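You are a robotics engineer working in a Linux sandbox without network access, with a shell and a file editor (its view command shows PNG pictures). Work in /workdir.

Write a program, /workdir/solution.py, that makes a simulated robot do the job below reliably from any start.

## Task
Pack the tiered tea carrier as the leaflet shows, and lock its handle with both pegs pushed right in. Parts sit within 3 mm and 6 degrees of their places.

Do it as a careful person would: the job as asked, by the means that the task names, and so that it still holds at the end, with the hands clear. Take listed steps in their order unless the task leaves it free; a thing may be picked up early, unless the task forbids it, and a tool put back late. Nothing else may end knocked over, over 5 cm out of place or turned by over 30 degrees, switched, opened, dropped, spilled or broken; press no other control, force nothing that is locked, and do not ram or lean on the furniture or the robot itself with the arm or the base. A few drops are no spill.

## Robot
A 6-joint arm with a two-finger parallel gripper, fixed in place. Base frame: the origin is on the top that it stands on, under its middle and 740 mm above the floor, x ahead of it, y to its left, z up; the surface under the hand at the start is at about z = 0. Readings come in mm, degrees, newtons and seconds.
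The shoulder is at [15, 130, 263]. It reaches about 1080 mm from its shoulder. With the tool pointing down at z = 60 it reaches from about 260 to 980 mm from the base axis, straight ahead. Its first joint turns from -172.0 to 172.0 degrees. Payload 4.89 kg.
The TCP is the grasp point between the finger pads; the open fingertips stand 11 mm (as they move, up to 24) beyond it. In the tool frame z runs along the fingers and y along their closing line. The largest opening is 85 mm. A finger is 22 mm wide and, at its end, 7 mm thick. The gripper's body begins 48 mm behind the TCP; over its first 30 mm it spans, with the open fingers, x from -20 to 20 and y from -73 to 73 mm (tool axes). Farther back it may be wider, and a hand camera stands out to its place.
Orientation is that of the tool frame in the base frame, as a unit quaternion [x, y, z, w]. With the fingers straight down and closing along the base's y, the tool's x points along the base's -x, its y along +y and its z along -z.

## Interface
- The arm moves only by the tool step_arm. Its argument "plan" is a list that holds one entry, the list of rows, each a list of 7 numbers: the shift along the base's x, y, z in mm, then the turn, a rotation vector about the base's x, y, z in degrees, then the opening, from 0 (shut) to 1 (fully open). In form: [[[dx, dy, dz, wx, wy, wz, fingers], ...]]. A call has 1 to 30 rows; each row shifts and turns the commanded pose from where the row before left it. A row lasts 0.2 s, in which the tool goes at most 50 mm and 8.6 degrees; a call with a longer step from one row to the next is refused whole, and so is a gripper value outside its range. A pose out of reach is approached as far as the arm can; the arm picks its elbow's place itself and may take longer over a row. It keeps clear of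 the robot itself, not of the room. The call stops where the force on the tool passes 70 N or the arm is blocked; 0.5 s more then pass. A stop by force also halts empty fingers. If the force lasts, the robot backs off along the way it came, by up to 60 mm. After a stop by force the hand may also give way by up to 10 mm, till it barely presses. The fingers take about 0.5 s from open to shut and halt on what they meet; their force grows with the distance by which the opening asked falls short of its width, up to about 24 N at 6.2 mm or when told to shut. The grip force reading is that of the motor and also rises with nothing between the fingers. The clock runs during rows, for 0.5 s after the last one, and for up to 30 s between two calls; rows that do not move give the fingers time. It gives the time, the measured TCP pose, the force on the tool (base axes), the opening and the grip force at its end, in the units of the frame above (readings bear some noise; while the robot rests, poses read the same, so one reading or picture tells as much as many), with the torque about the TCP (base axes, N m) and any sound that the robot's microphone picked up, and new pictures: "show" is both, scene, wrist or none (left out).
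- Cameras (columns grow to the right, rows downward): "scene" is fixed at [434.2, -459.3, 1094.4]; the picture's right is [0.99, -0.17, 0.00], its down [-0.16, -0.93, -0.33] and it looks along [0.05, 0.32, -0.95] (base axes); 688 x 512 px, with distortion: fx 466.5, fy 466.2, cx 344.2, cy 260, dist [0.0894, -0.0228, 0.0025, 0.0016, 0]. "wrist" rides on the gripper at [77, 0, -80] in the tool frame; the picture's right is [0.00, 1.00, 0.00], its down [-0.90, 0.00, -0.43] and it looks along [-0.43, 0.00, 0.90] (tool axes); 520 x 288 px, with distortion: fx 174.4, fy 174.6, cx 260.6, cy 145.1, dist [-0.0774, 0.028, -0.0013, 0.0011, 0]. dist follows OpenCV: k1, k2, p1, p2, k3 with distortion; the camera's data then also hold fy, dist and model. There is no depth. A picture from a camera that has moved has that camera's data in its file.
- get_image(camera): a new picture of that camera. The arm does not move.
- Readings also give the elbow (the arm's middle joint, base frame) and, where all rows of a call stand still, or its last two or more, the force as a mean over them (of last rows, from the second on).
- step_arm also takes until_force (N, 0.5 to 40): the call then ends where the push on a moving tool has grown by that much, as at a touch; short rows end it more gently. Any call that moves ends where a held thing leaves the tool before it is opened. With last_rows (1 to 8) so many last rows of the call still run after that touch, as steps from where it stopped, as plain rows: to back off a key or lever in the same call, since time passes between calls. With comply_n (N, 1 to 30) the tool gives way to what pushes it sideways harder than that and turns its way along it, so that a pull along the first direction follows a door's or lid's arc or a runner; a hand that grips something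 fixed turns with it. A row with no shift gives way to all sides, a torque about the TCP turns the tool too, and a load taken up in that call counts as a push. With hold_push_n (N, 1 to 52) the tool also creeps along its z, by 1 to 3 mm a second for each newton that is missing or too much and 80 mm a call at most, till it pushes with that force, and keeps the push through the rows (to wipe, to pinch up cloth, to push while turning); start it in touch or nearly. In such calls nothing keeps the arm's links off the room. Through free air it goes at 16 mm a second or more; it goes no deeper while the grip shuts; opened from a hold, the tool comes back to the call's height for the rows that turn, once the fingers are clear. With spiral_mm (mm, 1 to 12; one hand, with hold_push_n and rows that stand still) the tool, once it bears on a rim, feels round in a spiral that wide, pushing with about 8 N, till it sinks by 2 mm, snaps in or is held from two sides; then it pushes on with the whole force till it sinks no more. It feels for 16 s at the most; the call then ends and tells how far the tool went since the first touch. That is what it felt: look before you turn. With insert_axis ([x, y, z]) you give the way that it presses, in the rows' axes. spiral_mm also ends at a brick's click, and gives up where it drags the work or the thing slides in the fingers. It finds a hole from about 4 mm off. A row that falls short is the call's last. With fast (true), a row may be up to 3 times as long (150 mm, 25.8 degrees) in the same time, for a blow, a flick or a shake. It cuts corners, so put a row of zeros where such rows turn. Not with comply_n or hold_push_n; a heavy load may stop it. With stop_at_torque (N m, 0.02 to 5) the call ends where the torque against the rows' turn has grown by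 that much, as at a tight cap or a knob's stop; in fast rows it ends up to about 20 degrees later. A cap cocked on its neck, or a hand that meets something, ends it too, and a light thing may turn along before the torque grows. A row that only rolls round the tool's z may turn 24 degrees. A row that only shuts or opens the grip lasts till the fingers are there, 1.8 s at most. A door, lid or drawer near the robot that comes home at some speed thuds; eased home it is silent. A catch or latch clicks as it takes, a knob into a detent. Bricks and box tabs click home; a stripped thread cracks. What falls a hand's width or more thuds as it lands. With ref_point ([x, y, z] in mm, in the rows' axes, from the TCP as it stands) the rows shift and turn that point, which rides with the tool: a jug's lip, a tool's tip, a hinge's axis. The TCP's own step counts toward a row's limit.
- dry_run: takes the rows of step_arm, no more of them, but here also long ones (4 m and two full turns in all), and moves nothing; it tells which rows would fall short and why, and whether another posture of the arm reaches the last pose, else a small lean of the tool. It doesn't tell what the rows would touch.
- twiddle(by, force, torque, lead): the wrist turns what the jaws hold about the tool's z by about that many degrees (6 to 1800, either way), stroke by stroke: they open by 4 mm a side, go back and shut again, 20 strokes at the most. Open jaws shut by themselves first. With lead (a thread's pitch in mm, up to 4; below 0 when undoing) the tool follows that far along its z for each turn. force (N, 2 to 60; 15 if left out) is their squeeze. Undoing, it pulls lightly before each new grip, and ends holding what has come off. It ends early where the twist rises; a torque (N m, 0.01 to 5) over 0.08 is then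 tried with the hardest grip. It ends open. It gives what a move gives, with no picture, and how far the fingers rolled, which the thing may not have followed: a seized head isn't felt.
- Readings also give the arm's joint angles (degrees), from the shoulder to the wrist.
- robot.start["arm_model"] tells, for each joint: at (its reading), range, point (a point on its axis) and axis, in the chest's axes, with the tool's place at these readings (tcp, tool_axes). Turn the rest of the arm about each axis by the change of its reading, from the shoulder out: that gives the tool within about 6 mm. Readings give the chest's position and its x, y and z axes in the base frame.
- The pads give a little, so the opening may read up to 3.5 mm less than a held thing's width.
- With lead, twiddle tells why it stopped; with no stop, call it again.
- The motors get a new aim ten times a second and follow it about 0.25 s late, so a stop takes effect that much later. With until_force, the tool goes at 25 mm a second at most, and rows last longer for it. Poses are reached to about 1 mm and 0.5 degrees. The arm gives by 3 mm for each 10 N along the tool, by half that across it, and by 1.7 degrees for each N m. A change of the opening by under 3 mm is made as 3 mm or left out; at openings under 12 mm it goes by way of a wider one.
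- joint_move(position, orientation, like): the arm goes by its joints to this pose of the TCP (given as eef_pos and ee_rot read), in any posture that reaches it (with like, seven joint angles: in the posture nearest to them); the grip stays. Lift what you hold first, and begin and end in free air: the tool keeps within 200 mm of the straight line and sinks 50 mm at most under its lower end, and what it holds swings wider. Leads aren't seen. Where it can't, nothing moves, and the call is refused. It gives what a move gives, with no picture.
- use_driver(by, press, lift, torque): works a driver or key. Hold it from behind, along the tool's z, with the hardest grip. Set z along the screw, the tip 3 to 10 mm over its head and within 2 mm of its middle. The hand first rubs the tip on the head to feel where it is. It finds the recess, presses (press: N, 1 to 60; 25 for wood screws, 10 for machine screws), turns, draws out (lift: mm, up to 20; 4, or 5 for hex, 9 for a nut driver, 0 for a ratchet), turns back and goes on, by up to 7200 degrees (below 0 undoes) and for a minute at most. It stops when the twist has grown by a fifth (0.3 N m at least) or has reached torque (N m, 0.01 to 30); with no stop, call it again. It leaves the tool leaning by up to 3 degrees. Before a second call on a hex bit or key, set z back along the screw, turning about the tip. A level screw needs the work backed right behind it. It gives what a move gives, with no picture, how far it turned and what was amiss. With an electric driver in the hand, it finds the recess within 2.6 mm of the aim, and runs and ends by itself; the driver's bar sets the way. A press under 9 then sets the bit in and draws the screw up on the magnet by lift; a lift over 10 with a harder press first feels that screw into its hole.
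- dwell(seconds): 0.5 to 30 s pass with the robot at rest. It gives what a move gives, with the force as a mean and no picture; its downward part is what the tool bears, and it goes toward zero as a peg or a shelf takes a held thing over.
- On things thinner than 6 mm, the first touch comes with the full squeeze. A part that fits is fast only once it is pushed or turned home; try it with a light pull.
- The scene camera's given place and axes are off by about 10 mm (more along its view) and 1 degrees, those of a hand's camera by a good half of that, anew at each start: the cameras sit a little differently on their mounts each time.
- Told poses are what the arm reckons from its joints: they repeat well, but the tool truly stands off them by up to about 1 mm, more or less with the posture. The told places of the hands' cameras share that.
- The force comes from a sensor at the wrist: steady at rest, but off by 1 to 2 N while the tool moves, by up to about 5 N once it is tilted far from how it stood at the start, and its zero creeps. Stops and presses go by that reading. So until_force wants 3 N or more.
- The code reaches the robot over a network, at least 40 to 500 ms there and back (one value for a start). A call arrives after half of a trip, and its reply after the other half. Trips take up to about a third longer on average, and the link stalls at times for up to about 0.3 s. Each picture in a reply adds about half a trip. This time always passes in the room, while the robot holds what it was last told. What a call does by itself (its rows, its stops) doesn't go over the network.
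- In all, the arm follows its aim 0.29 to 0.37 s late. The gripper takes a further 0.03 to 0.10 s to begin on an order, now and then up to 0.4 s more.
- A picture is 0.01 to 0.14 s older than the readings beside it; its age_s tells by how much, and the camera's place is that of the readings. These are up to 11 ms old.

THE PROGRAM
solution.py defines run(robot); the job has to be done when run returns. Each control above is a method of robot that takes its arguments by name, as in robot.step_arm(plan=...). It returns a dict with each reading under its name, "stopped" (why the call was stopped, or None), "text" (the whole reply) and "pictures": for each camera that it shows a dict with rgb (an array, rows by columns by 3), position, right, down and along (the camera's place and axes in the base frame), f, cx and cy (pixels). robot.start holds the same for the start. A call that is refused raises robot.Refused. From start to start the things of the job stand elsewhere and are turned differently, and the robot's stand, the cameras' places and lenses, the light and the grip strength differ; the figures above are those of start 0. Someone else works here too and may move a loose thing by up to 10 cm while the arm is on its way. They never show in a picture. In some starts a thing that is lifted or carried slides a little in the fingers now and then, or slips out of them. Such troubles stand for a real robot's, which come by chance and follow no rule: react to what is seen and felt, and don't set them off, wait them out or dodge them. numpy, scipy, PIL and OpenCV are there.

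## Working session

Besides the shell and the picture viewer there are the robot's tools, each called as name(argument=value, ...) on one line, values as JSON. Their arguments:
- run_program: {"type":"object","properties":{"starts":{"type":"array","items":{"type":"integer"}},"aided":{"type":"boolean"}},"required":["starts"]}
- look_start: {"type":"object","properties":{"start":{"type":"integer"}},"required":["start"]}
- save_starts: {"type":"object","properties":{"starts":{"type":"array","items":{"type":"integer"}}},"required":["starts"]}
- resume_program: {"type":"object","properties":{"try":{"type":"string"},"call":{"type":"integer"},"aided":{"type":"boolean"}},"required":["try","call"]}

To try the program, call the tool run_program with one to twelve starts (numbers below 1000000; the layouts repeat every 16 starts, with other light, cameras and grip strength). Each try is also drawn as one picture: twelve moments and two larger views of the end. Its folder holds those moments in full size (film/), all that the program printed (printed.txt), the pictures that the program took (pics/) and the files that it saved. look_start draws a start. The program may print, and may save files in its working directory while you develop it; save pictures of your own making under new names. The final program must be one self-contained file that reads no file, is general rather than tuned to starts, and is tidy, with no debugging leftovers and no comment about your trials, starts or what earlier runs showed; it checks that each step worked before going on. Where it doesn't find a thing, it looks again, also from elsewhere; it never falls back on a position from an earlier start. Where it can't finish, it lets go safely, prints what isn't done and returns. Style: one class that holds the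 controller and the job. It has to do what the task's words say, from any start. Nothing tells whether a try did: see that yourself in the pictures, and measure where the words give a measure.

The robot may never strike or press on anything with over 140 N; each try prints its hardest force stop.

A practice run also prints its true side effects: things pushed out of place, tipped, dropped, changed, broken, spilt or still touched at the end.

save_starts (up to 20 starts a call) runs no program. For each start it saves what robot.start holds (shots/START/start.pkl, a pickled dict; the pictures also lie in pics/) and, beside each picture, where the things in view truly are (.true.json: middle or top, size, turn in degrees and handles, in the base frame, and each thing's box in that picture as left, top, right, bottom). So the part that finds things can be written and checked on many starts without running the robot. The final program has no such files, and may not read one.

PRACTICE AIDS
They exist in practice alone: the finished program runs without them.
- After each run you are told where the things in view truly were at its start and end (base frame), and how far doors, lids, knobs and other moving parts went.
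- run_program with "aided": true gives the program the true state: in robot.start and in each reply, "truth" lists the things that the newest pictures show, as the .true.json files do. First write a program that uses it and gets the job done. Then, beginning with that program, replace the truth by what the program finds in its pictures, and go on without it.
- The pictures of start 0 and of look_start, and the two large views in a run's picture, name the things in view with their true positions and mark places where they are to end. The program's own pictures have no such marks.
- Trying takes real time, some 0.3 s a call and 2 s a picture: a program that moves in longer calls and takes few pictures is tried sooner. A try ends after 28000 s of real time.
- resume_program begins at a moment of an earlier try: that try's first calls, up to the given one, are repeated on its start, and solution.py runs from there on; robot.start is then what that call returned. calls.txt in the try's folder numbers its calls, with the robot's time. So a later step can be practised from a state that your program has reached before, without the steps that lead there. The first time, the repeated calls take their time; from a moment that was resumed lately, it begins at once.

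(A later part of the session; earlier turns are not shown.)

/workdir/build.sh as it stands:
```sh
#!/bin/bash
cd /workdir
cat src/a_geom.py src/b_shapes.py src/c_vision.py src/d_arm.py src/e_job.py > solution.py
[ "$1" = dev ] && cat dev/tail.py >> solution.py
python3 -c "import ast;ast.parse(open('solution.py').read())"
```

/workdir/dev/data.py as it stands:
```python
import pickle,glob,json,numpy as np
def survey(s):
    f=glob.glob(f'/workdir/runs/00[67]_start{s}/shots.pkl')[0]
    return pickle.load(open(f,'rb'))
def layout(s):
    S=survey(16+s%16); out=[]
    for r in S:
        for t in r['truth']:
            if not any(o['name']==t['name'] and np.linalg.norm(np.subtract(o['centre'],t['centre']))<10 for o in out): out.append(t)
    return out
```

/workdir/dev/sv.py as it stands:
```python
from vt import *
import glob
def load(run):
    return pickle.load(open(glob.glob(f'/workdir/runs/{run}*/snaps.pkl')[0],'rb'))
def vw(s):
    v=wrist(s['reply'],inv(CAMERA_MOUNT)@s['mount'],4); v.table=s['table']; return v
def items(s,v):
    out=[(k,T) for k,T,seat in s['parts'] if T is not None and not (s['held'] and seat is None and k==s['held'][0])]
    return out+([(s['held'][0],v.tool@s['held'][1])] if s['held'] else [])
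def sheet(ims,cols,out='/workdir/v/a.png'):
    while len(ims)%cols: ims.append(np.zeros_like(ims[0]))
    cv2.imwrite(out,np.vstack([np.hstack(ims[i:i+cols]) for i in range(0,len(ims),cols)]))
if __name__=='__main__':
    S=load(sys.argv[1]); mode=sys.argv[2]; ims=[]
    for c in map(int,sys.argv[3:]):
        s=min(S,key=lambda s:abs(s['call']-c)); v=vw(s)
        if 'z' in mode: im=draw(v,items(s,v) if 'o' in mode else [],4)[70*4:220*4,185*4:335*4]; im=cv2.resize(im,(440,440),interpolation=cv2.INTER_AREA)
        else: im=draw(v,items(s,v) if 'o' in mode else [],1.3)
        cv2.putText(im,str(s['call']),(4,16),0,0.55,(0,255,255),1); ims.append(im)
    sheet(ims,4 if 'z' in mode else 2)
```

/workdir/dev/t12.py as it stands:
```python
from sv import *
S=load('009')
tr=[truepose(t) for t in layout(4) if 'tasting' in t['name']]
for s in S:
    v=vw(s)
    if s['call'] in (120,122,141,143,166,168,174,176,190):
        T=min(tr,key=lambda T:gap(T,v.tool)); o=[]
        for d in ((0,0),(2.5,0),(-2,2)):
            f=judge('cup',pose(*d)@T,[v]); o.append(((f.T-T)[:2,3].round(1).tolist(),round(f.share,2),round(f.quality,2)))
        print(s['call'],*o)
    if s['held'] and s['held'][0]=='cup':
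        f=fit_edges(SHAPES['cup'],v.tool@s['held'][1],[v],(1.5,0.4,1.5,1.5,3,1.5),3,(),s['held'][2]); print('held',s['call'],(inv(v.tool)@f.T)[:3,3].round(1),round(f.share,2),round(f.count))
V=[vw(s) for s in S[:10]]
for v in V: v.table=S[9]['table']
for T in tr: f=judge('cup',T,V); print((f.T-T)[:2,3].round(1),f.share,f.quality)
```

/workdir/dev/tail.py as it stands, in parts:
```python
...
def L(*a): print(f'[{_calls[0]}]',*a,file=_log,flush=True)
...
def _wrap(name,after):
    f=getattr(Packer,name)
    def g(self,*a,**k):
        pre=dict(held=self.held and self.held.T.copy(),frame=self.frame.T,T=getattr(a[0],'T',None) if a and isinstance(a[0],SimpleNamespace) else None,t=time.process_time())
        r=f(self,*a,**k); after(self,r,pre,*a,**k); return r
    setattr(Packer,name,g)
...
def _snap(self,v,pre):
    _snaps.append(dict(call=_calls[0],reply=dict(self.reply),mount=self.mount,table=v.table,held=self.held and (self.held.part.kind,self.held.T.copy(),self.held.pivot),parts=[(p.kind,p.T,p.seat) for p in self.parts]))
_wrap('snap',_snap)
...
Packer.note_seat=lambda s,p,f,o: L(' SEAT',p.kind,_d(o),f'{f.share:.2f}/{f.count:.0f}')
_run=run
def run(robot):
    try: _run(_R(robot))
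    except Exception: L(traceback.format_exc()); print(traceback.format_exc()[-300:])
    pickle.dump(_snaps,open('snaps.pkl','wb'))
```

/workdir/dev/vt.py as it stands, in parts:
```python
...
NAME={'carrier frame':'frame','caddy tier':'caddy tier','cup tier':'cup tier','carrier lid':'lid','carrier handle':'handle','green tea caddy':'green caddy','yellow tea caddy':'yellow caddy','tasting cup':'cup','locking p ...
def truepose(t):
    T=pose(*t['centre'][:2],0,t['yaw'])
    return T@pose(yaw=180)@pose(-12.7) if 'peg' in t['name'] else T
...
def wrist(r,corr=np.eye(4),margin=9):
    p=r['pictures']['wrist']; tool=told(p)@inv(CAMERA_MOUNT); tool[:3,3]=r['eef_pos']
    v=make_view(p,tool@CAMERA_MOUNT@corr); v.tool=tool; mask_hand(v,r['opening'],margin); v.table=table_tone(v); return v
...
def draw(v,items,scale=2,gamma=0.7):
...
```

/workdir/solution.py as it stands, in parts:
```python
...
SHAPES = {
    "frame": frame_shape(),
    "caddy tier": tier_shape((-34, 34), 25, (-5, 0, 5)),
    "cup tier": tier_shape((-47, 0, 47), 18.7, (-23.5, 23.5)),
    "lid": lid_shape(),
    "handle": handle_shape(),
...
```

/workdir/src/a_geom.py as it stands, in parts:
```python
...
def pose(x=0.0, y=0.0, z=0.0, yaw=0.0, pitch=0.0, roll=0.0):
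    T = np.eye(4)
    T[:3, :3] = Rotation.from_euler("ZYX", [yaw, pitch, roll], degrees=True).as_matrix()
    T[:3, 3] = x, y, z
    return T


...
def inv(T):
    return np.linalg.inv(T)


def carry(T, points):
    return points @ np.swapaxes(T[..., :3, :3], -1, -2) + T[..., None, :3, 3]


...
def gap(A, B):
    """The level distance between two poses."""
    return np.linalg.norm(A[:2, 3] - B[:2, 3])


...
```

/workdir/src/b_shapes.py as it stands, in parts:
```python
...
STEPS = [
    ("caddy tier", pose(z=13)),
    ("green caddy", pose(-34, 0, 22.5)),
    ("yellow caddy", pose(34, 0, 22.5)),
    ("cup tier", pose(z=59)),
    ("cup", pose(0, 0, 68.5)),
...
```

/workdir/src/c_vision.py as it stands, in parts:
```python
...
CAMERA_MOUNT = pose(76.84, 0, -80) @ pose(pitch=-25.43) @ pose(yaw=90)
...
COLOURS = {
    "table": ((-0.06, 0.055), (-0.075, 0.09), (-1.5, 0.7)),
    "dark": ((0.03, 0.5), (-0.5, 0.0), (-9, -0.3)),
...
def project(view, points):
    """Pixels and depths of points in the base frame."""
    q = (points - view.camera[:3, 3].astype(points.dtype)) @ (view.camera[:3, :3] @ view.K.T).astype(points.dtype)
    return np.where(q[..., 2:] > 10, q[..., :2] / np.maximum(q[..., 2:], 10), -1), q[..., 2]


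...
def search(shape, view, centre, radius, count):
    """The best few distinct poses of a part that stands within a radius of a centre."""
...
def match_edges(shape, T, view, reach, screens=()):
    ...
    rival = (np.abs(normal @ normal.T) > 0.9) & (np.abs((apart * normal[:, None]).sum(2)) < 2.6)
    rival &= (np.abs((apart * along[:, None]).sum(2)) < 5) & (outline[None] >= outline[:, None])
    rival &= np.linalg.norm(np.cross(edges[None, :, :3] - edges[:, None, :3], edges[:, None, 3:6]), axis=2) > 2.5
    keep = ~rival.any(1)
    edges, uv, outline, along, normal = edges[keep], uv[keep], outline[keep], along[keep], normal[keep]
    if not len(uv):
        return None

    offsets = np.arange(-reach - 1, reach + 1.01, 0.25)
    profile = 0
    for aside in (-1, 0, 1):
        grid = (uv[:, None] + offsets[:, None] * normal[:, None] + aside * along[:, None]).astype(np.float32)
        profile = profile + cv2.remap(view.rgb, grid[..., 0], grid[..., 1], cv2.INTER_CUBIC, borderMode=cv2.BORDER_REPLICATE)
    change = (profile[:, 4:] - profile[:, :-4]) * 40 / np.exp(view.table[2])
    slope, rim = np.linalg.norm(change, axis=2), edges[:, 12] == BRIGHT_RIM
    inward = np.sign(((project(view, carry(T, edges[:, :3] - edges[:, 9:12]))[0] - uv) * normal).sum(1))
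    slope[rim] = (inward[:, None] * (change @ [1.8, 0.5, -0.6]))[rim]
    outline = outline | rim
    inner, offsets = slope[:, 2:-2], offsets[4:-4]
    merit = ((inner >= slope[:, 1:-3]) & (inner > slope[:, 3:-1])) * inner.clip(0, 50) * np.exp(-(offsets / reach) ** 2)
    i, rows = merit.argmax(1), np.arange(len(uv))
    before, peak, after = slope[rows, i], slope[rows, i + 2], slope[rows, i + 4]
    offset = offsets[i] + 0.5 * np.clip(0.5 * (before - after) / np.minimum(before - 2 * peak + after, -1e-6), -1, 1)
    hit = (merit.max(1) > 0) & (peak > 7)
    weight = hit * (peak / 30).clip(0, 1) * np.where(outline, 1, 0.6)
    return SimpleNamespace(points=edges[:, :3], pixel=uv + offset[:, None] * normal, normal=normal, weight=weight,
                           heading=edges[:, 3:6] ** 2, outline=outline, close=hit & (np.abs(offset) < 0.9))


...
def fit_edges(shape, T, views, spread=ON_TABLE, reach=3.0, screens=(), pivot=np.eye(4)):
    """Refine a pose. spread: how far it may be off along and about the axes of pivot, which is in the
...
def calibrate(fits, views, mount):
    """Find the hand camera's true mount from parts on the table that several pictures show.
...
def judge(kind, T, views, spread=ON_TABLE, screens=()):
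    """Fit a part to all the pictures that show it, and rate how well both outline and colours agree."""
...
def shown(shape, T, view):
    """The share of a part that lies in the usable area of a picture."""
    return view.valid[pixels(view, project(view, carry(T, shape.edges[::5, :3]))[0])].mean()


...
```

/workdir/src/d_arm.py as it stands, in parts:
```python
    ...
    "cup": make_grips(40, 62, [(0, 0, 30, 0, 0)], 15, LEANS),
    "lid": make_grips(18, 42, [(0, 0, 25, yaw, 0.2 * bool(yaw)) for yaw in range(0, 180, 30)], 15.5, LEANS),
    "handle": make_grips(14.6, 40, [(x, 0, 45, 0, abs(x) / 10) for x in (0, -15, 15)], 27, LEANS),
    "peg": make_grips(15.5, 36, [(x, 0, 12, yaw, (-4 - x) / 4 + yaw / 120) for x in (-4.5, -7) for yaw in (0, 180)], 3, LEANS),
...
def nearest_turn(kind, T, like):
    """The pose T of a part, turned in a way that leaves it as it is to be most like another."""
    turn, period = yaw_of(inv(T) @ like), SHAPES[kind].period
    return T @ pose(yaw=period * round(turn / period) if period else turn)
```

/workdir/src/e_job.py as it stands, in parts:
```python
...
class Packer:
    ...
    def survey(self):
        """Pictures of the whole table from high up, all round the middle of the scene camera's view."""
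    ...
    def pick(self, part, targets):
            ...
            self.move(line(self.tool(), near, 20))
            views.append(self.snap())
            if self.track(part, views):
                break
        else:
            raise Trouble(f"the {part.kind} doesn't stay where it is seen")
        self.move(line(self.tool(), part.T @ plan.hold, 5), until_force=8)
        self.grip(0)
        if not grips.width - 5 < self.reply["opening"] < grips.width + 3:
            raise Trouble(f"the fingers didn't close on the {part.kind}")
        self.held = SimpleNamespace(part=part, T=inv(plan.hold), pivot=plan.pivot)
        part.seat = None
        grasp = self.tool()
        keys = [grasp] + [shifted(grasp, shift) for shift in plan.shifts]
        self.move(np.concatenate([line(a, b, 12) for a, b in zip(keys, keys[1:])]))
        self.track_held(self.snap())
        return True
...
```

```bash
cd /workdir; python3 - <<'E'
s=open('src/c_vision.py').read()
s=s.replace('"table": ((-0.06, 0.055), (-0.075, 0.09), (-1.5, 0.7)),','"table": ((-0.06, 0.06), (-0.2, 0.09), (-1.8, 0.7)),')
s=s.replace('''    inward = np.sign(((project(view, carry(T, edges[:, :3] - edges[:, 9:12]))[0] - uv) * normal).sum(1))
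    slope[rim] = (inward[:, None] * (change @ [1.8, 0.5, -0.6]))[rim]
    outline = outline | rim
''','''    slope[rim] = (np.sign(inward)[:, None] * (change @ [1.8, 0.5, -0.6]))[rim]
''').replace("slope, rim = np.linalg.norm(change, axis=2), edges[:, 12] == BRIGHT_RIM","slope = np.linalg.norm(change, axis=2)")
s=s.replace('''    offsets = np.arange(-reach - 1''','''    # Blur makes a thin bright rim look wider than it is.
    rim = edges[:, 12] == BRIGHT_RIM
    inward = ((project(view, carry(T, edges[:, :3] - 1.15 * edges[:, 9:12]))[0] - uv) * normal).sum(1)
    blur = (rim * (inward - np.sign(inward) * np.cbrt(np.abs(inward) ** 3 + 1.5)))[:, None] * normal

    offsets = np.arange(-reach - 1''')
s=s.replace("grid = (uv[:, None] + offsets[:, None] * normal[:, None]","grid = ((uv + blur)[:, None] + offsets[:, None] * normal[:, None]")
s=s.replace("heading=edges[:, 3:6] ** 2, outline=outline, close","heading=edges[:, 3:6] ** 2, outline=outline | rim, close")
s=s.replace("np.where(outline, 1, 0.6)","np.where(outline | rim, 1, 0.6)")
open('src/c_vision.py','w').write(s)
E
cd dev; python3 t12.py | sed 's/np.float64//g'; cat > t13.py <<'E'
from vt import *
R=[]
for s in range(16,32):
    S=survey(s); L=layout(s); V=[wrist(r) for r in S[1:]]
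    fits=[]
    for t in L:
        k=NAME[t['name']]
        if k in ('lid','caddy tier','handle','frame'):
            sh=SHAPES[k]; T=truepose(t); M=[]
            for v in V:
                if shown(sh,T,v)>0.6:
                    for n in search(sh,v,T[:3,3],24,1):
                        f=fit_edges(sh,nearest_turn(k,n,T),[v]); M+=f.matches if f.share>0.55 else []
            if len(M)>1: fits.append(SimpleNamespace(shape=sh,T=T,matches=M))
    m=calibrate(fits,V,CAMERA_MOUNT); R.append(m)
pickle.dump(R,open('mounts.pkl','wb'))
E
python3 t13.py; cat > t14.py <<'E'
from vt import *
M=pickle.load(open('mounts.pkl','rb')); R={}
for s in range(16,32):
    S=survey(s); L=layout(s); V=[wrist(r,inv(CAMERA_MOUNT)@M[s-16]) for r in S[1:]]
    for t in L:
        k=NAME[t['name']]
        if k in sys.argv[1:]:
            T=truepose(t); f=judge(k,pose(2,-2)@T,V); R.setdefault(k,[]).append((gap(f.T,T),f.share,f.quality,len(f.matches)))
for k,r in R.items(): print(k,np.percentile(r,[0,5,15,50,90],axis=0).round(2).T.tolist())
E
python3 t14.py cup peg lid handle frame "cup tier" "caddy tier" "green caddy" "yellow caddy"
```

```text
120 ([-0.2, -1.3], (0.84), (0.74)) ([-0.2, -1.3], (0.84), (0.74)) ([-0.2, -1.3], (0.84), (0.74))
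122 ([0.0, -1.2], (0.78), (0.68)) ([0.0, -1.2], (0.77), (0.66)) ([0.0, -1.2], (0.78), (0.67))
held 126 [-2.8 -0.7 34.2] 0.57 39
held 130 [-3.4 -0.1 33.3] 0.65 40
held 133 [-3.8 -0.4 34.1] 0.63 40
141 ([0.6, 0.5], (0.94), (0.72)) ([0.6, 0.5], (0.94), (0.72)) ([0.6, 0.5], (0.94), (0.72))
143 ([0.5, 0.4], (0.96), (0.83)) ([0.5, 0.4], (0.96), (0.83)) ([0.5, 0.4], (0.96), (0.83))
held 147 [-4.4  0.1 37.2] 0.57 40
held 150 [-6.2  0.5 36.7] 0.72 40
held 153 [-6.   0.6 37.2] 0.54 40
166 ([-0.7, -0.7], (0.83), (0.59)) ([-0.7, -0.7], (0.83), (0.59)) ([-0.7, -0.7], (0.83), (0.59))
168 ([-1.1, -0.8], (0.69), (0.38)) ([-1.1, -0.8], (0.71), (0.38)) ([-1.1, -0.8], (0.67), (0.36))
174 ([-0.9, -0.3], (0.85), (0.62)) ([-0.9, -0.3], (0.85), (0.62)) ([-0.9, -0.3], (0.85), (0.62))
176 ([-1.3, -1.0], (0.61), (0.36)) ([-1.2, -1.1], (0.59), (0.35)) ([-1.3, -1.0], (0.61), (0.36))
190 ([-1.0, -0.6], (0.75), (0.52)) ([-1.0, -0.6], (0.75), (0.52)) ([-1.0, -0.6], (0.77), (0.53))
[ 1.7 -6.5] 0.3591424643719823 0.268040745531677
[-0.3 -5.3] 0.4913491930154782 0.3978514436564711
[ 2.  -4.7] 0.6125687847623216 0.3710820290865467
frame [[0.2, 0.32, 0.44, 1.09, 2.58], [0.53, 0.64, 0.74, 0.77, 0.82], [0.46, 0.53, 0.58, 0.61, 0.71], [3.0, 3.75, 5.25, 6.0, 6.0]]
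caddy tier [[0.39, 0.4, 0.49, 0.75, 1.64], [0.71, 0.8, 0.85, 0.89, 0.94], [0.58, 0.62, 0.7, 0.79, 0.87], [3.0, 3.0, 4.0, 5.0, 5.0]]
green caddy [[0.27, 0.35, 0.5, 0.76, 1.48], [0.63, 0.65, 0.76, 0.89, 0.93], [0.59, 0.61, 0.66, 0.82, 0.86], [1.0, 1.75, 2.0, 3.0, 4.0]]
yellow caddy [[0.14, 0.21, 0.45, 0.86, 1.78], [0.77, 0.78, 0.84, 0.89, 0.93], [0.56, 0.62, 0.75, 0.8, 0.85], [1.0, 2.5, 3.0, 3.0, 5.0]]
cup tier [[0.05, 0.19, 0.5, 1.02, 1.52], [0.56, 0.65, 0.72, 0.83, 0.89], [0.26, 0.36, 0.45, 0.54, 0.68], [2.0, 2.0, 2.0, 3.0, 4.5]]
cup [[0.18, 0.34, 0.54, 2.14, 5.77], [0.0, 0.7, 0.85, 0.95, 0.98], [0.0, 0.62, 0.74, 0.87, 0.9], [0.0, 1.0, 2.0, 3.0, 4.3]]
lid [[0.59, 0.67, 0.78, 1.28, 3.16], [0.71, 0.75, 0.8, 0.94, 0.99], [0.38, 0.5, 0.56, 0.78, 0.83], [1.0, 1.75, 2.25, 4.0, 6.0]]
handle [[0.37, 0.38, 0.5, 0.72, 1.99], [0.78, 0.78, 0.81, 0.87, 0.9], [0.34, 0.52, 0.59, 0.65, 0.74], [4.0, 4.0, 4.0, 5.0, 6.0]]
peg [[0.06, 0.32, 0.49, 1.33, 3.44], [0.59, 0.64, 0.69, 0.84, 0.93], [0.31, 0.39, 0.47, 0.66, 0.76], [2.0, 2.0, 3.0, 5.0, 6.0]]
```

```bash
cd /workdir; sed -i 's/        if fit.quality > LIKELY:\r\?$/        if fit.quality > 0.8 * LIKELY:/' src/e_job.py; grep -n "LIKELY" src/e_job.py; ./build.sh dev
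```

```text
7:SURE, LIKELY = 0.55, 0.36
161:                    if self.is_free(kind, T) and all(gap(T, fit.T) > 8 for fit in fits if fit.quality > LIKELY):
164:                    if missing and fit.quality > (SURE if view else LIKELY) and self.is_free(kind, fit.T):
218:        if fit.quality > 0.8 * LIKELY:
```

run_program(starts=[4], aided=true)

```text
start 4: the program ran to its end; ended at 507 s after 212 calls; force stops 0; side effects: tc handle is still touched; picture: runs/010_start4/film.png
truly, at the start (base frame, mm): carrier frame middle [543.0, 62.0, 84.0], turned 145.0 degrees; caddy tier middle [351.0, 172.0, 26.0], turned -109.0 degrees; green tea caddy middle [231.0, 262.0, 17.0], turned -46.0 degrees; yellow tea caddy middle [196.0, 378.0, 17.0], turned -78.0 degrees; cup tier middle [248.0, -25.0, 26.0], turned -29.0 degrees; tasting cup middle [639.0, -411.0, 17.0], turned -139.0 degrees; tasting cup middle [766.0, -393.0, 17.0], turned -90.0 degrees; tasting cup middle [824.0, -341.0, 17.0], turned 43.0 degrees; carrier lid middle [685.0, -106.0, 16.0], turned 85.0 degrees; carrier handle middle [389.0, -279.0, 26.0], turned 127.0 degrees; locking peg middle [554.0, -251.0, 10.0], turned 178.0 degrees; locking peg middle [617.0, -335.0, 10.0], turned -8.0 degrees
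truly, at the end (base frame, mm): carrier frame middle [542.0, 62.0, 84.0], turned 145.0 degrees; caddy tier middle [542.0, 63.0, 39.0], turned 145.0 degrees; cup tier middle [542.0, 63.0, 85.0], turned -35.0 degrees; carrier lid middle [542.0, 64.0, 121.0], turned 145.0 degrees; carrier handle middle [390.0, -279.0, 26.0], turned 127.0 degrees; locking peg middle [554.0, -251.0, 10.0], turned 178.0 degrees; locking peg middle [617.0, -335.0, 10.0], turned -8.0 degrees

    if not self.pick(part, self.target(kind, seat) @ turns(kind)):
           ~~~~~~~~~^^^^^^^^^^^^^^^^^^^^^^^^^^^^^^^^^^^^^^^^^^^^^
  File "solution.py", line 1132, in pick
    raise Trouble(f"the fingers didn't close on the {part.kind}")
<run_path>.Trouble: the fingers didn't close on the handle
```

```bash
cd /workdir; sed -n '/GRASP lid/,$p' runs/010_start4/log.txt | cut -c1-200
```

```text
[186] GRASP lid ('(-10 634 40 85 -8 0)', 1) cpu 0.1 t 453.2
[188]  track lid True (0.1 -1.0 -0.3) 0.7
[190]  track lid True (0.3 0.2 0.0) 0.75
[194]  held (0.1 -0.0 -0.1)(-0.2 0.8 0.1) 0.80/56 open 20.1
[197]  held (-0.8 0.0 0.1)(-0.4 -0.8 0.6) 0.92/56 open 20.1
[197]  carrier (0.1 -0.0 0.0)(0.0 0.0 -0.0) 0.50/3
[200]  held (0.1 0.1 0.0)(-0.0 -0.0 -0.0) 0.76/56 open 20.1
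[200]  carrier (0.6 -0.1 -0.0)(0.0 0.0 -0.1) 0.68/17
[202]   stop: stopped in row 11: the force on the tool changed by as much as was ask [] (-0.5 -0.4 0.7) 20.1
[202]  put off (0.3 -0.6 -0.3)(-0.4 -0.2 0.4) F (-0.5 -0.4 0.7)
[205]  carrier (-0.3 0.3 0.1)(-0.0 0.0 -0.0) 0.79/44
[205]  SEAT lid (0.6 -0.7 -1.5)(-0.0 -0.1 0.2) 0.91/98
[206] GRASP handle ('(-40 432 51 127 -0 -0)', 1) cpu 0.1 t 493.0
[208]  track handle True (0.0 1.0 0.1) 0.6
[210]  track handle True (0.2 0.1 -0.0) 0.59
[212] Traceback (most recent call last):
  File "solution.py", line 1250, in run
    try: _run(_R(robot))
         ~~~~^^^^^^^^^^^
  File "solution.py", line 1208, in run
    Packer(robot).pack()
    ~~~~~~~~~~~~~~~~~~^^
  File "solution.py", line 1202, in pack
    if not self.pick(part, self.target(kind, seat) @ turns(kind)):
           ~~~~~~~~~^^^^^^^^^^^^^^^^^^^^^^^^^^^^^^^^^^^^^^^^^^^^^
  File "solution.py", line 1132, in pick
    raise Trouble(f"the fingers didn't close on the {part.kind}")
<run_path>.Trouble: the fingers didn't close on the handle
```

```bash
cd /workdir/dev; tail -3 ../runs/010_start4/calls.txt; cat ../runs/010_start4/printed.txt | head; python3 sv.py 010 o 194 200 205 210; ls ../runs/010_start4/film
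```

```text
210 502.5 s step_arm
211 505.6 s step_arm
212 507.0 s step_arm

    if not self.pick(part, self.target(kind, seat) @ turns(kind)):
           ~~~~~~~~~^^^^^^^^^^^^^^^^^^^^^^^^^^^^^^^^^^^^^^^^^^^^^
  File "solution.py", line 1132, in pick
    raise Trouble(f"the fingers didn't close on the {part.kind}")
<run_path>.Trouble: the fingers didn't close on the handle

00_0s.png
01_21s.png
02_46s.png
03_80s.png
04_109s.png
05_137s.png
06_177s.png
07_216s.png
08_268s.png
09_338s.png
10_407s.png
11_507s.png
```

View /workdir/v/a.png

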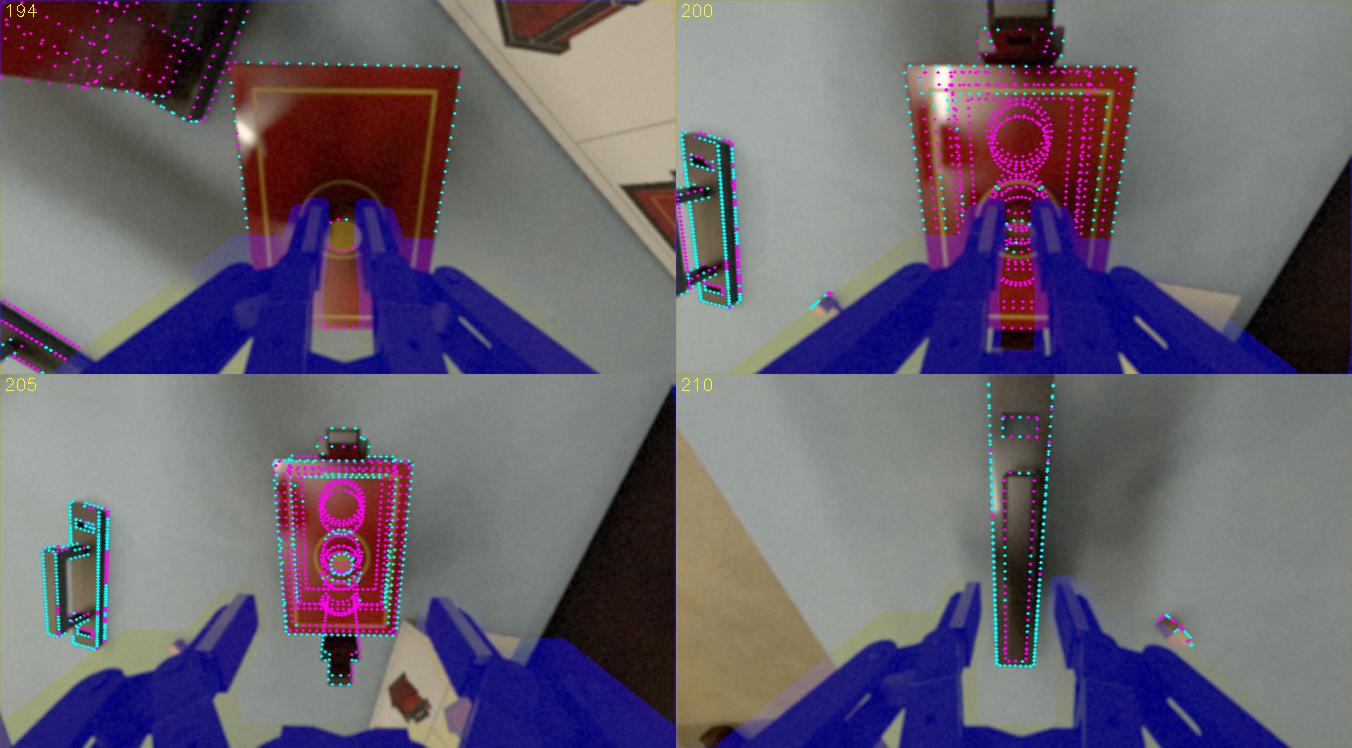

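```bash
cd /workdir; sed -i 's/"lid": make_grips(18, 42/"lid": make_grips(20, 44/; s/"handle": make_grips(14.6, 40/"handle": make_grips(17, 42/' src/d_arm.py; sed -i 's/if not grips.width - 5 < self.reply\["opening"\] < grips.width + 3:/if not grips.width - 6 < self.reply["opening"] < grips.width + 6:/' src/e_job.py
python3 - <<'E'
s=open('/workdir/dev/tail.py').read()
s=s.replace("_run=run\n","""_wrap('grip',lambda s,r,pre,o: o==0 and L(' shut',s.reply['opening']))
import os
if os.path.exists('/workdir/dev/hook.py'): exec(open('/workdir/dev/hook.py').read())
_run=run
""").replace("parts=[(p.kind","room=self.room,parts=[(p.kind").replace("def run(robot):\n    try","def run(robot):\n    _t=time.time()\n    try").replace("    pickle.dump(_snaps","    L('real',round(time.time()-_t),'cpu',round(time.process_time()))\n    pickle.dump(_snaps").replace("print(traceback.format_exc()[-300:])","print(traceback.format_exc().splitlines()[-1])")
open('/workdir/dev/tail.py','w').write(s)
E
cat > dev/hook.py <<'E'
_ts=Packer.take_stock
def _t2(self):
    _ts(self); del STEPS[:8]
Packer.take_stock=_t2
E
./build.sh dev
```

```text
(no output)
```

run_program(starts=[0,3,8,10], aided=true)

```text
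start 0: the program ran to its end; ended at 195 s after 87 calls; force stops 0; side effects: tc peg1 is still touched; picture: runs/011_start0/film.png
truly, at the start (base frame, mm): carrier frame middle [523.0, -25.0, 84.0], turned 46.0 degrees; caddy tier middle [413.0, 185.0, 26.0], turned -90.0 degrees; green tea caddy middle [337.0, -29.0, 17.0], turned -76.0 degrees; yellow tea caddy middle [260.0, 300.0, 17.0], turned 5.0 degrees; cup tier middle [218.0, 104.0, 26.0], turned -40.0 degrees; tasting cup middle [729.0, -485.0, 17.0], turned 174.0 degrees; tasting cup middle [691.0, -370.0, 17.0], turned -95.0 degrees; tasting cup middle [798.0, -224.0, 17.0], turned 94.0 degrees; carrier lid middle [719.0, -125.0, 16.0], turned 136.0 degrees; carrier handle middle [317.0, -134.0, 26.0], turned 133.0 degrees; locking peg middle [458.0, -195.0, 10.0], turned 52.0 degrees; locking peg middle [533.0, -196.0, 10.0], turned -171.0 degrees
truly, at the end (base frame, mm): carrier frame middle [539.0, -9.0, 84.0], turned 45.0 degrees; caddy tier middle [413.0, 185.0, 26.0], turned -90.0 degrees; green tea caddy middle [337.0, -29.0, 17.0], turned -76.0 degrees; yellow tea caddy middle [260.0, 300.0, 17.0], turned 5.0 degrees; cup tier middle [218.0, 104.0, 26.0], turned -40.0 degrees; tasting cup middle [729.0, -485.0, 17.0], turned 174.0 degrees; tasting cup middle [691.0, -370.0, 17.0], turned -95.0 degrees; tasting cup middle [798.0, -224.0, 17.0], turned 94.0 degrees; carrier lid middle [719.0, -125.0, 16.0], turned 136.0 degrees; carrier handle middle [539.0, -8.0, 165.0], turned 45.0 degrees; locking peg middle [462.0, -87.0, 161.0], turned -135.0 degrees; locking peg middle [606.0, 59.0, 178.0], turned 46.0 degrees; tea carrier leaflet middle [850.0, 45.0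, 133.0], turned -49.0 degrees
<run_path>.Trouble: the arm was stopped: stopped in row 5: the force on the tool changed by as much as was asked; the commanded pose now lies on the row's line, as far along as the tool got

start 3: the program ran to its end; ended at 204 s after 85 calls; force stops 0; side effects: tc peg1 is still touched; picture: runs/011_start3/film.png
truly, at the start (base frame, mm): carrier frame middle [483.0, 305.0, 84.0], turned 133.0 degrees; caddy tier middle [251.0, 415.0, 26.0], turned -170.0 degrees; green tea caddy middle [-31.0, 213.0, 17.0], turned -30.0 degrees; yellow tea caddy middle [6.0, 314.0, 17.0], turned -121.0 degrees; cup tier middle [237.0, 195.0, 26.0], turned -30.0 degrees; tasting cup middle [677.0, 466.0, 17.0], turned 163.0 degrees; tasting cup middle [893.0, 194.0, 17.0], turned -128.0 degrees; tasting cup middle [686.0, 56.0, 17.0], turned 2.0 degrees; carrier lid middle [902.0, 412.0, 16.0], turned 141.0 degrees; carrier handle middle [524.0, 101.0, 26.0], turned -5.0 degrees; locking peg middle [719.0, 378.0, 10.0], turned -27.0 degrees; locking peg middle [813.0, 231.0, 10.0], turned 99.0 degrees
truly, at the end (base frame, mm): carrier frame middle [470.0, 319.0, 84.0], turned 134.0 degrees; caddy tier middle [251.0, 415.0, 26.0], turned -170.0 degrees; green tea caddy middle [-31.0, 213.0, 17.0], turned -30.0 degrees; yellow tea caddy middle [6.0, 314.0, 17.0], turned -121.0 degrees; cup tier middle [237.0, 195.0, 26.0], turned -30.0 degrees; tasting cup middle [677.0, 466.0, 17.0], turned 163.0 degrees; tasting cup middle [893.0, 194.0, 17.0], turned -128.0 degrees; tasting cup middle [686.0, 56.0, 17.0], turned 2.0 degrees; carrier lid middle [902.0, 412.0, 16.0], turned 141.0 degrees; carrier handle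 middle [470.0, 319.0, 165.0], turned -47.0 degrees; locking peg middle [540.0, 244.0, 161.0], turned -47.0 degrees; locking peg middle [401.0, 392.0, 178.0], turned 134.0 degrees
<run_path>.Trouble: the arm was stopped: stopped in row 5: the force on the tool changed by as much as was asked; the commanded pose now lies on the row's line, as far along as the tool got

start 8: the program ran to its end; ended at 212 s after 91 calls; force stops 0; side effects: none; picture: runs/011_start8/film.png
truly, at the start (base frame, mm): carrier frame middle [497.0, 329.0, 84.0], turned -140.0 degrees; caddy tier middle [210.0, 520.0, 26.0], turned -119.0 degrees; green tea caddy middle [61.0, 342.0, 17.0], turned -7.0 degrees; yellow tea caddy middle [61.0, 465.0, 17.0], turned -73.0 degrees; cup tier middle [229.0, 228.0, 26.0], turned -23.0 degrees; tasting cup middle [812.0, 146.0, 17.0], turned -125.0 degrees; tasting cup middle [880.0, 295.0, 17.0], turned 162.0 degrees; tasting cup middle [563.0, 69.0, 17.0], turned -153.0 degrees; carrier lid middle [718.0, 331.0, 16.0], turned -93.0 degrees; carrier handle middle [391.0, 74.0, 26.0], turned 12.0 degrees; locking peg middle [624.0, 191.0, 10.0], turned -174.0 degrees; locking peg middle [736.0, 133.0, 10.0], turned -61.0 degrees
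truly, at the end (base frame, mm): carrier frame middle [486.0, 319.0, 84.0], turned -140.0 degrees; caddy tier middle [210.0, 520.0, 26.0], turned -119.0 degrees; yellow tea caddy middle [61.0, 465.0, 17.0], turned -73.0 degrees; cup tier middle [229.0, 228.0, 26.0], turned -23.0 degrees; tasting cup middle [812.0, 146.0, 17.0], turned -125.0 degrees; tasting cup middle [880.0, 295.0, 17.0], turned 162.0 degrees; tasting cup middle [563.0, 69.0, 17.0], turned -153.0 degrees; carrier lid middle [718.0, 331.0, 16.0], turned -93.0 degrees; carrier handle middle [486.0, 319.0, 165.0], turned -140.0 degrees; locking peg middle [418.0, 263.0, 161.0], turned -140.0 degrees; locking peg middle [566.0, 386.0, 161.0], turned 41.0 degrees; tea carrier leaflet middle [629.0, 627.0, 133.0], turned -3.0 degrees

start 10: the program ran to its end; ended at 183 s after 85 calls; force stops 0; side effects: tc peg0 is still touched; picture: runs/011_start10/film.png
truly, at the start (base frame, mm): carrier frame middle [657.0, 384.0, 84.0], turned 85.0 degrees; caddy tier middle [303.0, 432.0, 26.0], turned -130.0 degrees; green tea caddy middle [-6.0, 252.0, 17.0], turned -24.0 degrees; yellow tea caddy middle [33.0, 354.0, 17.0], turned 132.0 degrees; cup tier middle [206.0, 172.0, 26.0], turned -25.0 degrees; tasting cup middle [871.0, 12.0, 17.0], turned 20.0 degrees; tasting cup middle [853.0, 318.0, 17.0], turned -140.0 degrees; tasting cup middle [910.0, 200.0, 17.0], turned -65.0 degrees; carrier lid middle [671.0, 36.0, 16.0], turned -162.0 degrees; carrier handle middle [479.0, 149.0, 26.0], turned 76.0 degrees; locking peg middle [635.0, 178.0, 10.0], turned -100.0 degrees; locking peg middle [791.0, 281.0, 10.0], turned 59.0 degrees
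truly, at the end (base frame, mm): carrier frame middle [659.0, 410.0, 84.0], turned 85.0 degrees; caddy tier middle [303.0, 432.0, 26.0], turned -130.0 degrees; green tea caddy middle [-6.0, 252.0, 17.0], turned -24.0 degrees; yellow tea caddy middle [33.0, 354.0, 17.0], turned 132.0 degrees; cup tier middle [206.0, 172.0, 26.0], turned -25.0 degrees; tasting cup middle [871.0, 12.0, 17.0], turned 20.0 degrees; tasting cup middle [853.0, 318.0, 17.0], turned -140.0 degrees; tasting cup middle [910.0, 200.0, 17.0], turned -65.0 degrees; carrier lid middle [671.0, 36.0, 16.0], turned -162.0 degrees; carrier handle middle [660.0, 411.0, 165.0], turned 85.0 degrees; locking peg middle [667.0, 504.0, 178.0], turned 86.0 degrees; locking peg middle [651.0, 302.0, 161.0], turned -94.0 degrees; tea carrier leaflet middle [749.0, 611.0, 133.0], turned 1.0 degrees
<run_path>.Trouble: the arm was stopped: stopped in row 4: the force on the tool changed by as much as was asked; the commanded pose now lies on the row's line, as far along as the tool got
```

```bash
cd /workdir; for s in 0 3; do cut -c1-150 runs/011_start$s/log.txt | grep -v stock; done; tail -n 1 runs/011*/log.txt
```

```text
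[18] mount (-2.7 3.3 -1.0)(-0.1 -0.2 -0.3) 4
[31] mount (-2.9 2.7 -0.7)(-0.1 -0.2 -0.4) 5
[32] GRASP handle ('(-28 290 52 133 -8 -0)', 1) cpu 0.1 t 76.4
[35]  track handle True (0.7 -0.0 -0.1) 0.69
[37]  track handle True (0.1 0.1 0.0) 0.68
[39]  shut 17.6
[41]  held (-1.0 0.6 0.0)(-1.6 -0.8 0.1) 0.72/131 open 17.6
[44]  held (1.9 -0.1 -0.4)(0.3 1.2 -0.1) 0.85/131 open 17.6
[44]  carrier (0.2 0.1 0.0)(-0.0 -0.0 -0.1) 0.75/65
[47]  held (0.0 0.0 0.2)(-0.0 0.1 -0.0) 0.79/131 open 17.6
[47]  carrier (0.0 0.1 0.0)(0.0 -0.0 0.1) 0.81/65
[49]   stop: stopped in row 28: the force on the tool changed by as much as was ask [] (0.4 0.2 -0.4) 17.6
[49]  put off (0.2 -0.1 1.0)(-0.0 -0.2 -0.0) F (0.4 0.2 -0.4)
[52]  carrier (0.2 0.1 -0.0)(-0.0 0.0 0.1) 0.75/98
[52]  SEAT handle (-0.6 -0.3 -0.2)(-1.8 0.4 -0.2) 0.89/246
[53] GRASP peg ('(-24 447 27 -128 0 0)', 1) cpu 0.1 t 126.1
[56]  track peg True (0.2 0.1 -0.3) 0.8
[58]  track peg True (0.1 0.1 0.4) 0.81
[60]  shut 16.0
[62]  held (-0.0 -0.2 0.1)(-0.2 -0.2 -0.4) 0.70/27 open 16.0
[66]  held (-0.4 -0.1 -0.9)(-0.2 2.3 0.1) 0.74/27 open 16.0
[66]  carrier (-0.2 -0.3 -0.0)(-0.0 -0.0 -0.0) 0.74/131
[68]  held (-0.2 -0.0 -0.2)(0.0 0.7 0.0) 0.71/26 open 16.0
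[68]  carrier (-0.5 -0.3 0.0)(-0.0 -0.0 -0.1) 0.69/128
[70]  put off (2.6 0.0 -0.4)(-0.2 -0.1 0.0) F (-0.6 -0.7 -2.0)
[73]  carrier (-0.4 0.1 0.0)(-0.0 -0.0 -0.4) 0.35/208
[73]  SEAT peg (0.9 0.1 -0.2)(0.1 -0.1 0.2) 0.87/28
[74] GRASP peg ('(-24 498 27 11 -0 -0)', 1) cpu 0.1 t 167.7
[76]  track peg True (-0.2 -0.4 -0.7) 0.66
[78]  track peg True (0.4 0.2 -0.4) 0.62
[80]  shut 16.0
[82]  held (-0.5 -0.2 -0.1)(-0.1 1.4 -0.7) 0.76/26 open 16.0
[86]  held (0.2 -0.0 0.3)(0.0 0.6 0.1) 0.89/25 open 16.0
[86]  carrier (-0.0 0.5 -0.0)(-0.0 0.0 -0.4) 0.46/134
[87]   stop: stopped in row 5: the force on the tool changed by as much as was aske [] (0.0 -0.2 0.7) 16.0
[87] Traceback (most recent call last):
  File "solution.py", line 1254, in run
    try: _run(_R(robot))
         ~~~~^^^^^^^^^^^
  File "solution.py", line 1208, in run
    Packer(robot).pack()
    ~~~~~~~~~~~~~~~~~~^^
  File "solution.py", line 1204, in pack
    self.put(part, seat)
    ~~~~~~~~^^^^^^^^^^^^
  File "solution.py", line 1176, in put
    self.move(line(self.tool(), self.aim(target, (-29, 0, 0.7)), 8), until_force=6)
    ~~~~~~~~~^^^^^^^^^^^^^^^^^^^^^^^^^^^^^^^^^^^^^^^^^^^^^^^^^^^^^^^^^^^^^^^^^^^^^^
  File "solution.py", line 864, in move
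    raise Trouble(f"the arm was stopped: {self.reply['stopped']}")
<run_path>.Trouble: the arm was stopped: stopped in row 5: the force on the tool changed by as much as was asked; the commanded pose now lies on the r

[87] real 291 cpu 35
[18] mount (-6.1 3.8 -5.5)(-0.8 0.4 0.2) 3
[31] mount (-6.5 3.3 -5.5)(-0.8 0.4 0.3) 5
[32] GRASP handle ('(12 474 50 175 -0 -0)', 1) cpu 0.1 t 83.6
[35]  track handle True (0.2 -0.0 -0.1) 0.75
[37]  track handle True (-0.0 0.1 0.0) 0.75
[39]  shut 17.6
[41]  held (0.4 -0.5 -0.1)(0.7 0.1 0.1) 0.90/121 open 17.6
[44]  held (0.2 -0.2 -0.1)(0.3 0.2 -0.0) 0.76/120 open 17.6
[44]  carrier (0.2 0.3 -0.1)(0.0 -0.0 -0.1) 0.89/84
[47]  held (0.0 -0.1 -0.0)(0.1 0.0 0.0) 0.78/120 open 17.6
[47]  carrier (-0.2 -0.0 -0.0)(0.0 -0.0 0.0) 0.91/85
[49]   stop: stopped in row 29: the force on the tool changed by as much as was ask [] (0.3 0.1 1.5) 17.6
[49]  put off (0.2 -0.5 0.2)(0.1 0.3 -0.1) F (0.3 0.1 1.5)
[52]  carrier (0.2 0.1 -0.1)(0.0 -0.0 0.0) 0.83/101
[52]  SEAT handle (-0.1 -0.7 -1.0)(-2.0 0.2 -0.2) 0.87/253
[53] GRASP peg ('(29 768 27 154 0 -0)', 1) cpu 0.0 t 135.6
[55]  track peg True (0.5 -0.3 -1.4) 0.79
[57]  track peg True (0.1 -0.2 -0.5) 0.77
[59]  shut 15.8
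[61]  held (-0.8 -0.1 -1.1)(-0.3 0.7 0.0) 0.89/26 open 15.8
[64]  held (-0.1 -0.0 -0.1)(-0.2 0.9 0.0) 0.94/26 open 15.8
[64]  carrier (-0.1 -0.2 -0.1)(0.0 -0.0 -0.0) 0.66/135
[66]  held (-0.1 -0.0 -0.1)(0.1 0.4 -0.2) 0.88/22 open 15.8
[66]  carrier (0.2 -0.0 -0.1)(0.0 -0.0 -0.1) 0.70/130
[68]  put off (4.1 -0.7 -0.5)(-0.2 -0.1 0.1) F (1.3 -0.9 -2.0)
[71]  carrier (0.0 -0.3 -0.0)(0.0 -0.0 0.1) 0.31/210
[71]  SEAT peg (0.0 -0.8 0.1)(0.2 0.0 0.7) 0.22/24
[72] GRASP peg ('(18 790 27 -83 0 0)', 1) cpu 0.1 t 172.5
[74]  track peg True (0.6 -1.2 1.9) 0.72
[76]  track peg True (-0.0 0.1 -0.1) 0.64
[78]  shut 15.8
[80]  held (-0.7 -0.0 -1.1)(-0.2 0.7 -0.2) 0.86/27 open 15.8
[84]  held (-0.3 -0.0 -0.5)(0.5 0.5 -0.1) 0.86/27 open 15.8
[84]  carrier (0.1 -0.2 -0.0)(0.0 0.0 -0.0) 0.36/134
[85]   stop: stopped in row 5: the force on the tool changed by as much as was aske [] (0.2 -0.1 -0.6) 15.8
[85] Traceback (most recent call last):
  File "solution.py", line 1254, in run
    try: _run(_R(robot))
         ~~~~^^^^^^^^^^^
  File "solution.py", line 1208, in run
    Packer(robot).pack()
    ~~~~~~~~~~~~~~~~~~^^
  File "solution.py", line 1204, in pack
    self.put(part, seat)
    ~~~~~~~~^^^^^^^^^^^^
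  File "solution.py", line 1176, in put
    self.move(line(self.tool(), self.aim(target, (-29, 0, 0.7)), 8), until_force=6)
    ~~~~~~~~~^^^^^^^^^^^^^^^^^^^^^^^^^^^^^^^^^^^^^^^^^^^^^^^^^^^^^^^^^^^^^^^^^^^^^^
  File "solution.py", line 864, in move
    raise Trouble(f"the arm was stopped: {self.reply['stopped']}")
<run_path>.Trouble: the arm was stopped: stopped in row 5: the force on the tool changed by as much as was asked; the commanded pose now lies on the r

[85] real 292 cpu 37
==> runs/011_start0/log.txt <==
[87] real 291 cpu 35

==> runs/011_start10/log.txt <==
[85] real 279 cpu 33

==> runs/011_start3/log.txt <==
[85] real 292 cpu 37

==> runs/011_start8/log.txt <==
[91] real 301 cpu 30
```

```bash
cd /workdir/dev; python3 - <<'E'
from sv import *
ims=[]
for run,cs in (('011_start0',(66,68,73,86)),('011_start3',(66,71)),('011_start8',(70,91))):
    S=load(run)
    for c in cs:
        s=min(S,key=lambda s:abs(s['call']-c)); v=vw(s); v.valid[:]=1
        im=draw(v,[],4,0.5)[90*4:240*4,185*4:335*4]; im=cv2.resize(im,(440,440),interpolation=cv2.INTER_AREA); cv2.putText(im,run[4:]+' '+str(s['call']),(4,16),0,0.55,(0,255,255),1); ims.append(im)
sheet(ims,4)
E
grep -E "put off|SEAT|stop" ../runs/011_start8/log.txt ../runs/011_start10/log.txt | cut -c1-170
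```

```text
../runs/011_start8/log.txt:[50]   stop: stopped in row 29: the force on the tool changed by as much as was ask [] (0.7 0.3 1.3) 17.8
../runs/011_start8/log.txt:[50]  put off (0.3 -0.2 0.7)(-0.0 -0.3 0.0) F (0.7 0.3 1.3)
../runs/011_start8/log.txt:[53]  SEAT handle (-1.0 0.4 1.1)(2.4 -1.4 0.2) 0.57/251
../runs/011_start8/log.txt:[69]  put off (4.3 0.7 0.0)(0.0 0.3 -0.0) F (-2.1 -2.0 0.4)
../runs/011_start8/log.txt:[72]  SEAT peg (-0.3 0.4 0.6)(-0.1 0.1 0.4) 0.96/39
../runs/011_start8/log.txt:[88]  put off (3.1 -0.3 0.3)(0.3 0.1 0.4) F (2.0 1.2 -2.9)
../runs/011_start8/log.txt:[91]  SEAT peg (3.4 -0.0 -0.5)(-0.1 0.5 0.1) 0.85/25
../runs/011_start10/log.txt:[48]   stop: stopped in row 29: the force on the tool changed by as much as was ask [] (-0.1 0.0 0.6) 17.5
../runs/011_start10/log.txt:[48]  put off (-0.5 0.4 0.2)(-0.2 0.3 0.1) F (-0.1 0.0 0.6)
../runs/011_start10/log.txt:[51]  SEAT handle (-0.3 0.0 -0.9)(0.1 0.6 0.1) 0.53/255
../runs/011_start10/log.txt:[68]  put off (4.9 -0.4 0.1)(0.0 0.3 0.0) F (0.5 -1.7 -0.8)
../runs/011_start10/log.txt:[71]  SEAT peg (0.2 -0.6 0.0)(0.2 0.0 0.3) 0.52/28
../runs/011_start10/log.txt:[85]   stop: stopped in row 4: the force on the tool changed by as much as was aske [] (0.2 -0.3 0.3) 15.8
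../runs/011_start10/log.txt:    raise Trouble(f"the arm was stopped: {self.reply['stopped']}")
../runs/011_start10/log.txt:<run_path>.Trouble: the arm was stopped: stopped in row 4: the force on the tool changed by as much as was asked; the commanded pose now lies 
```

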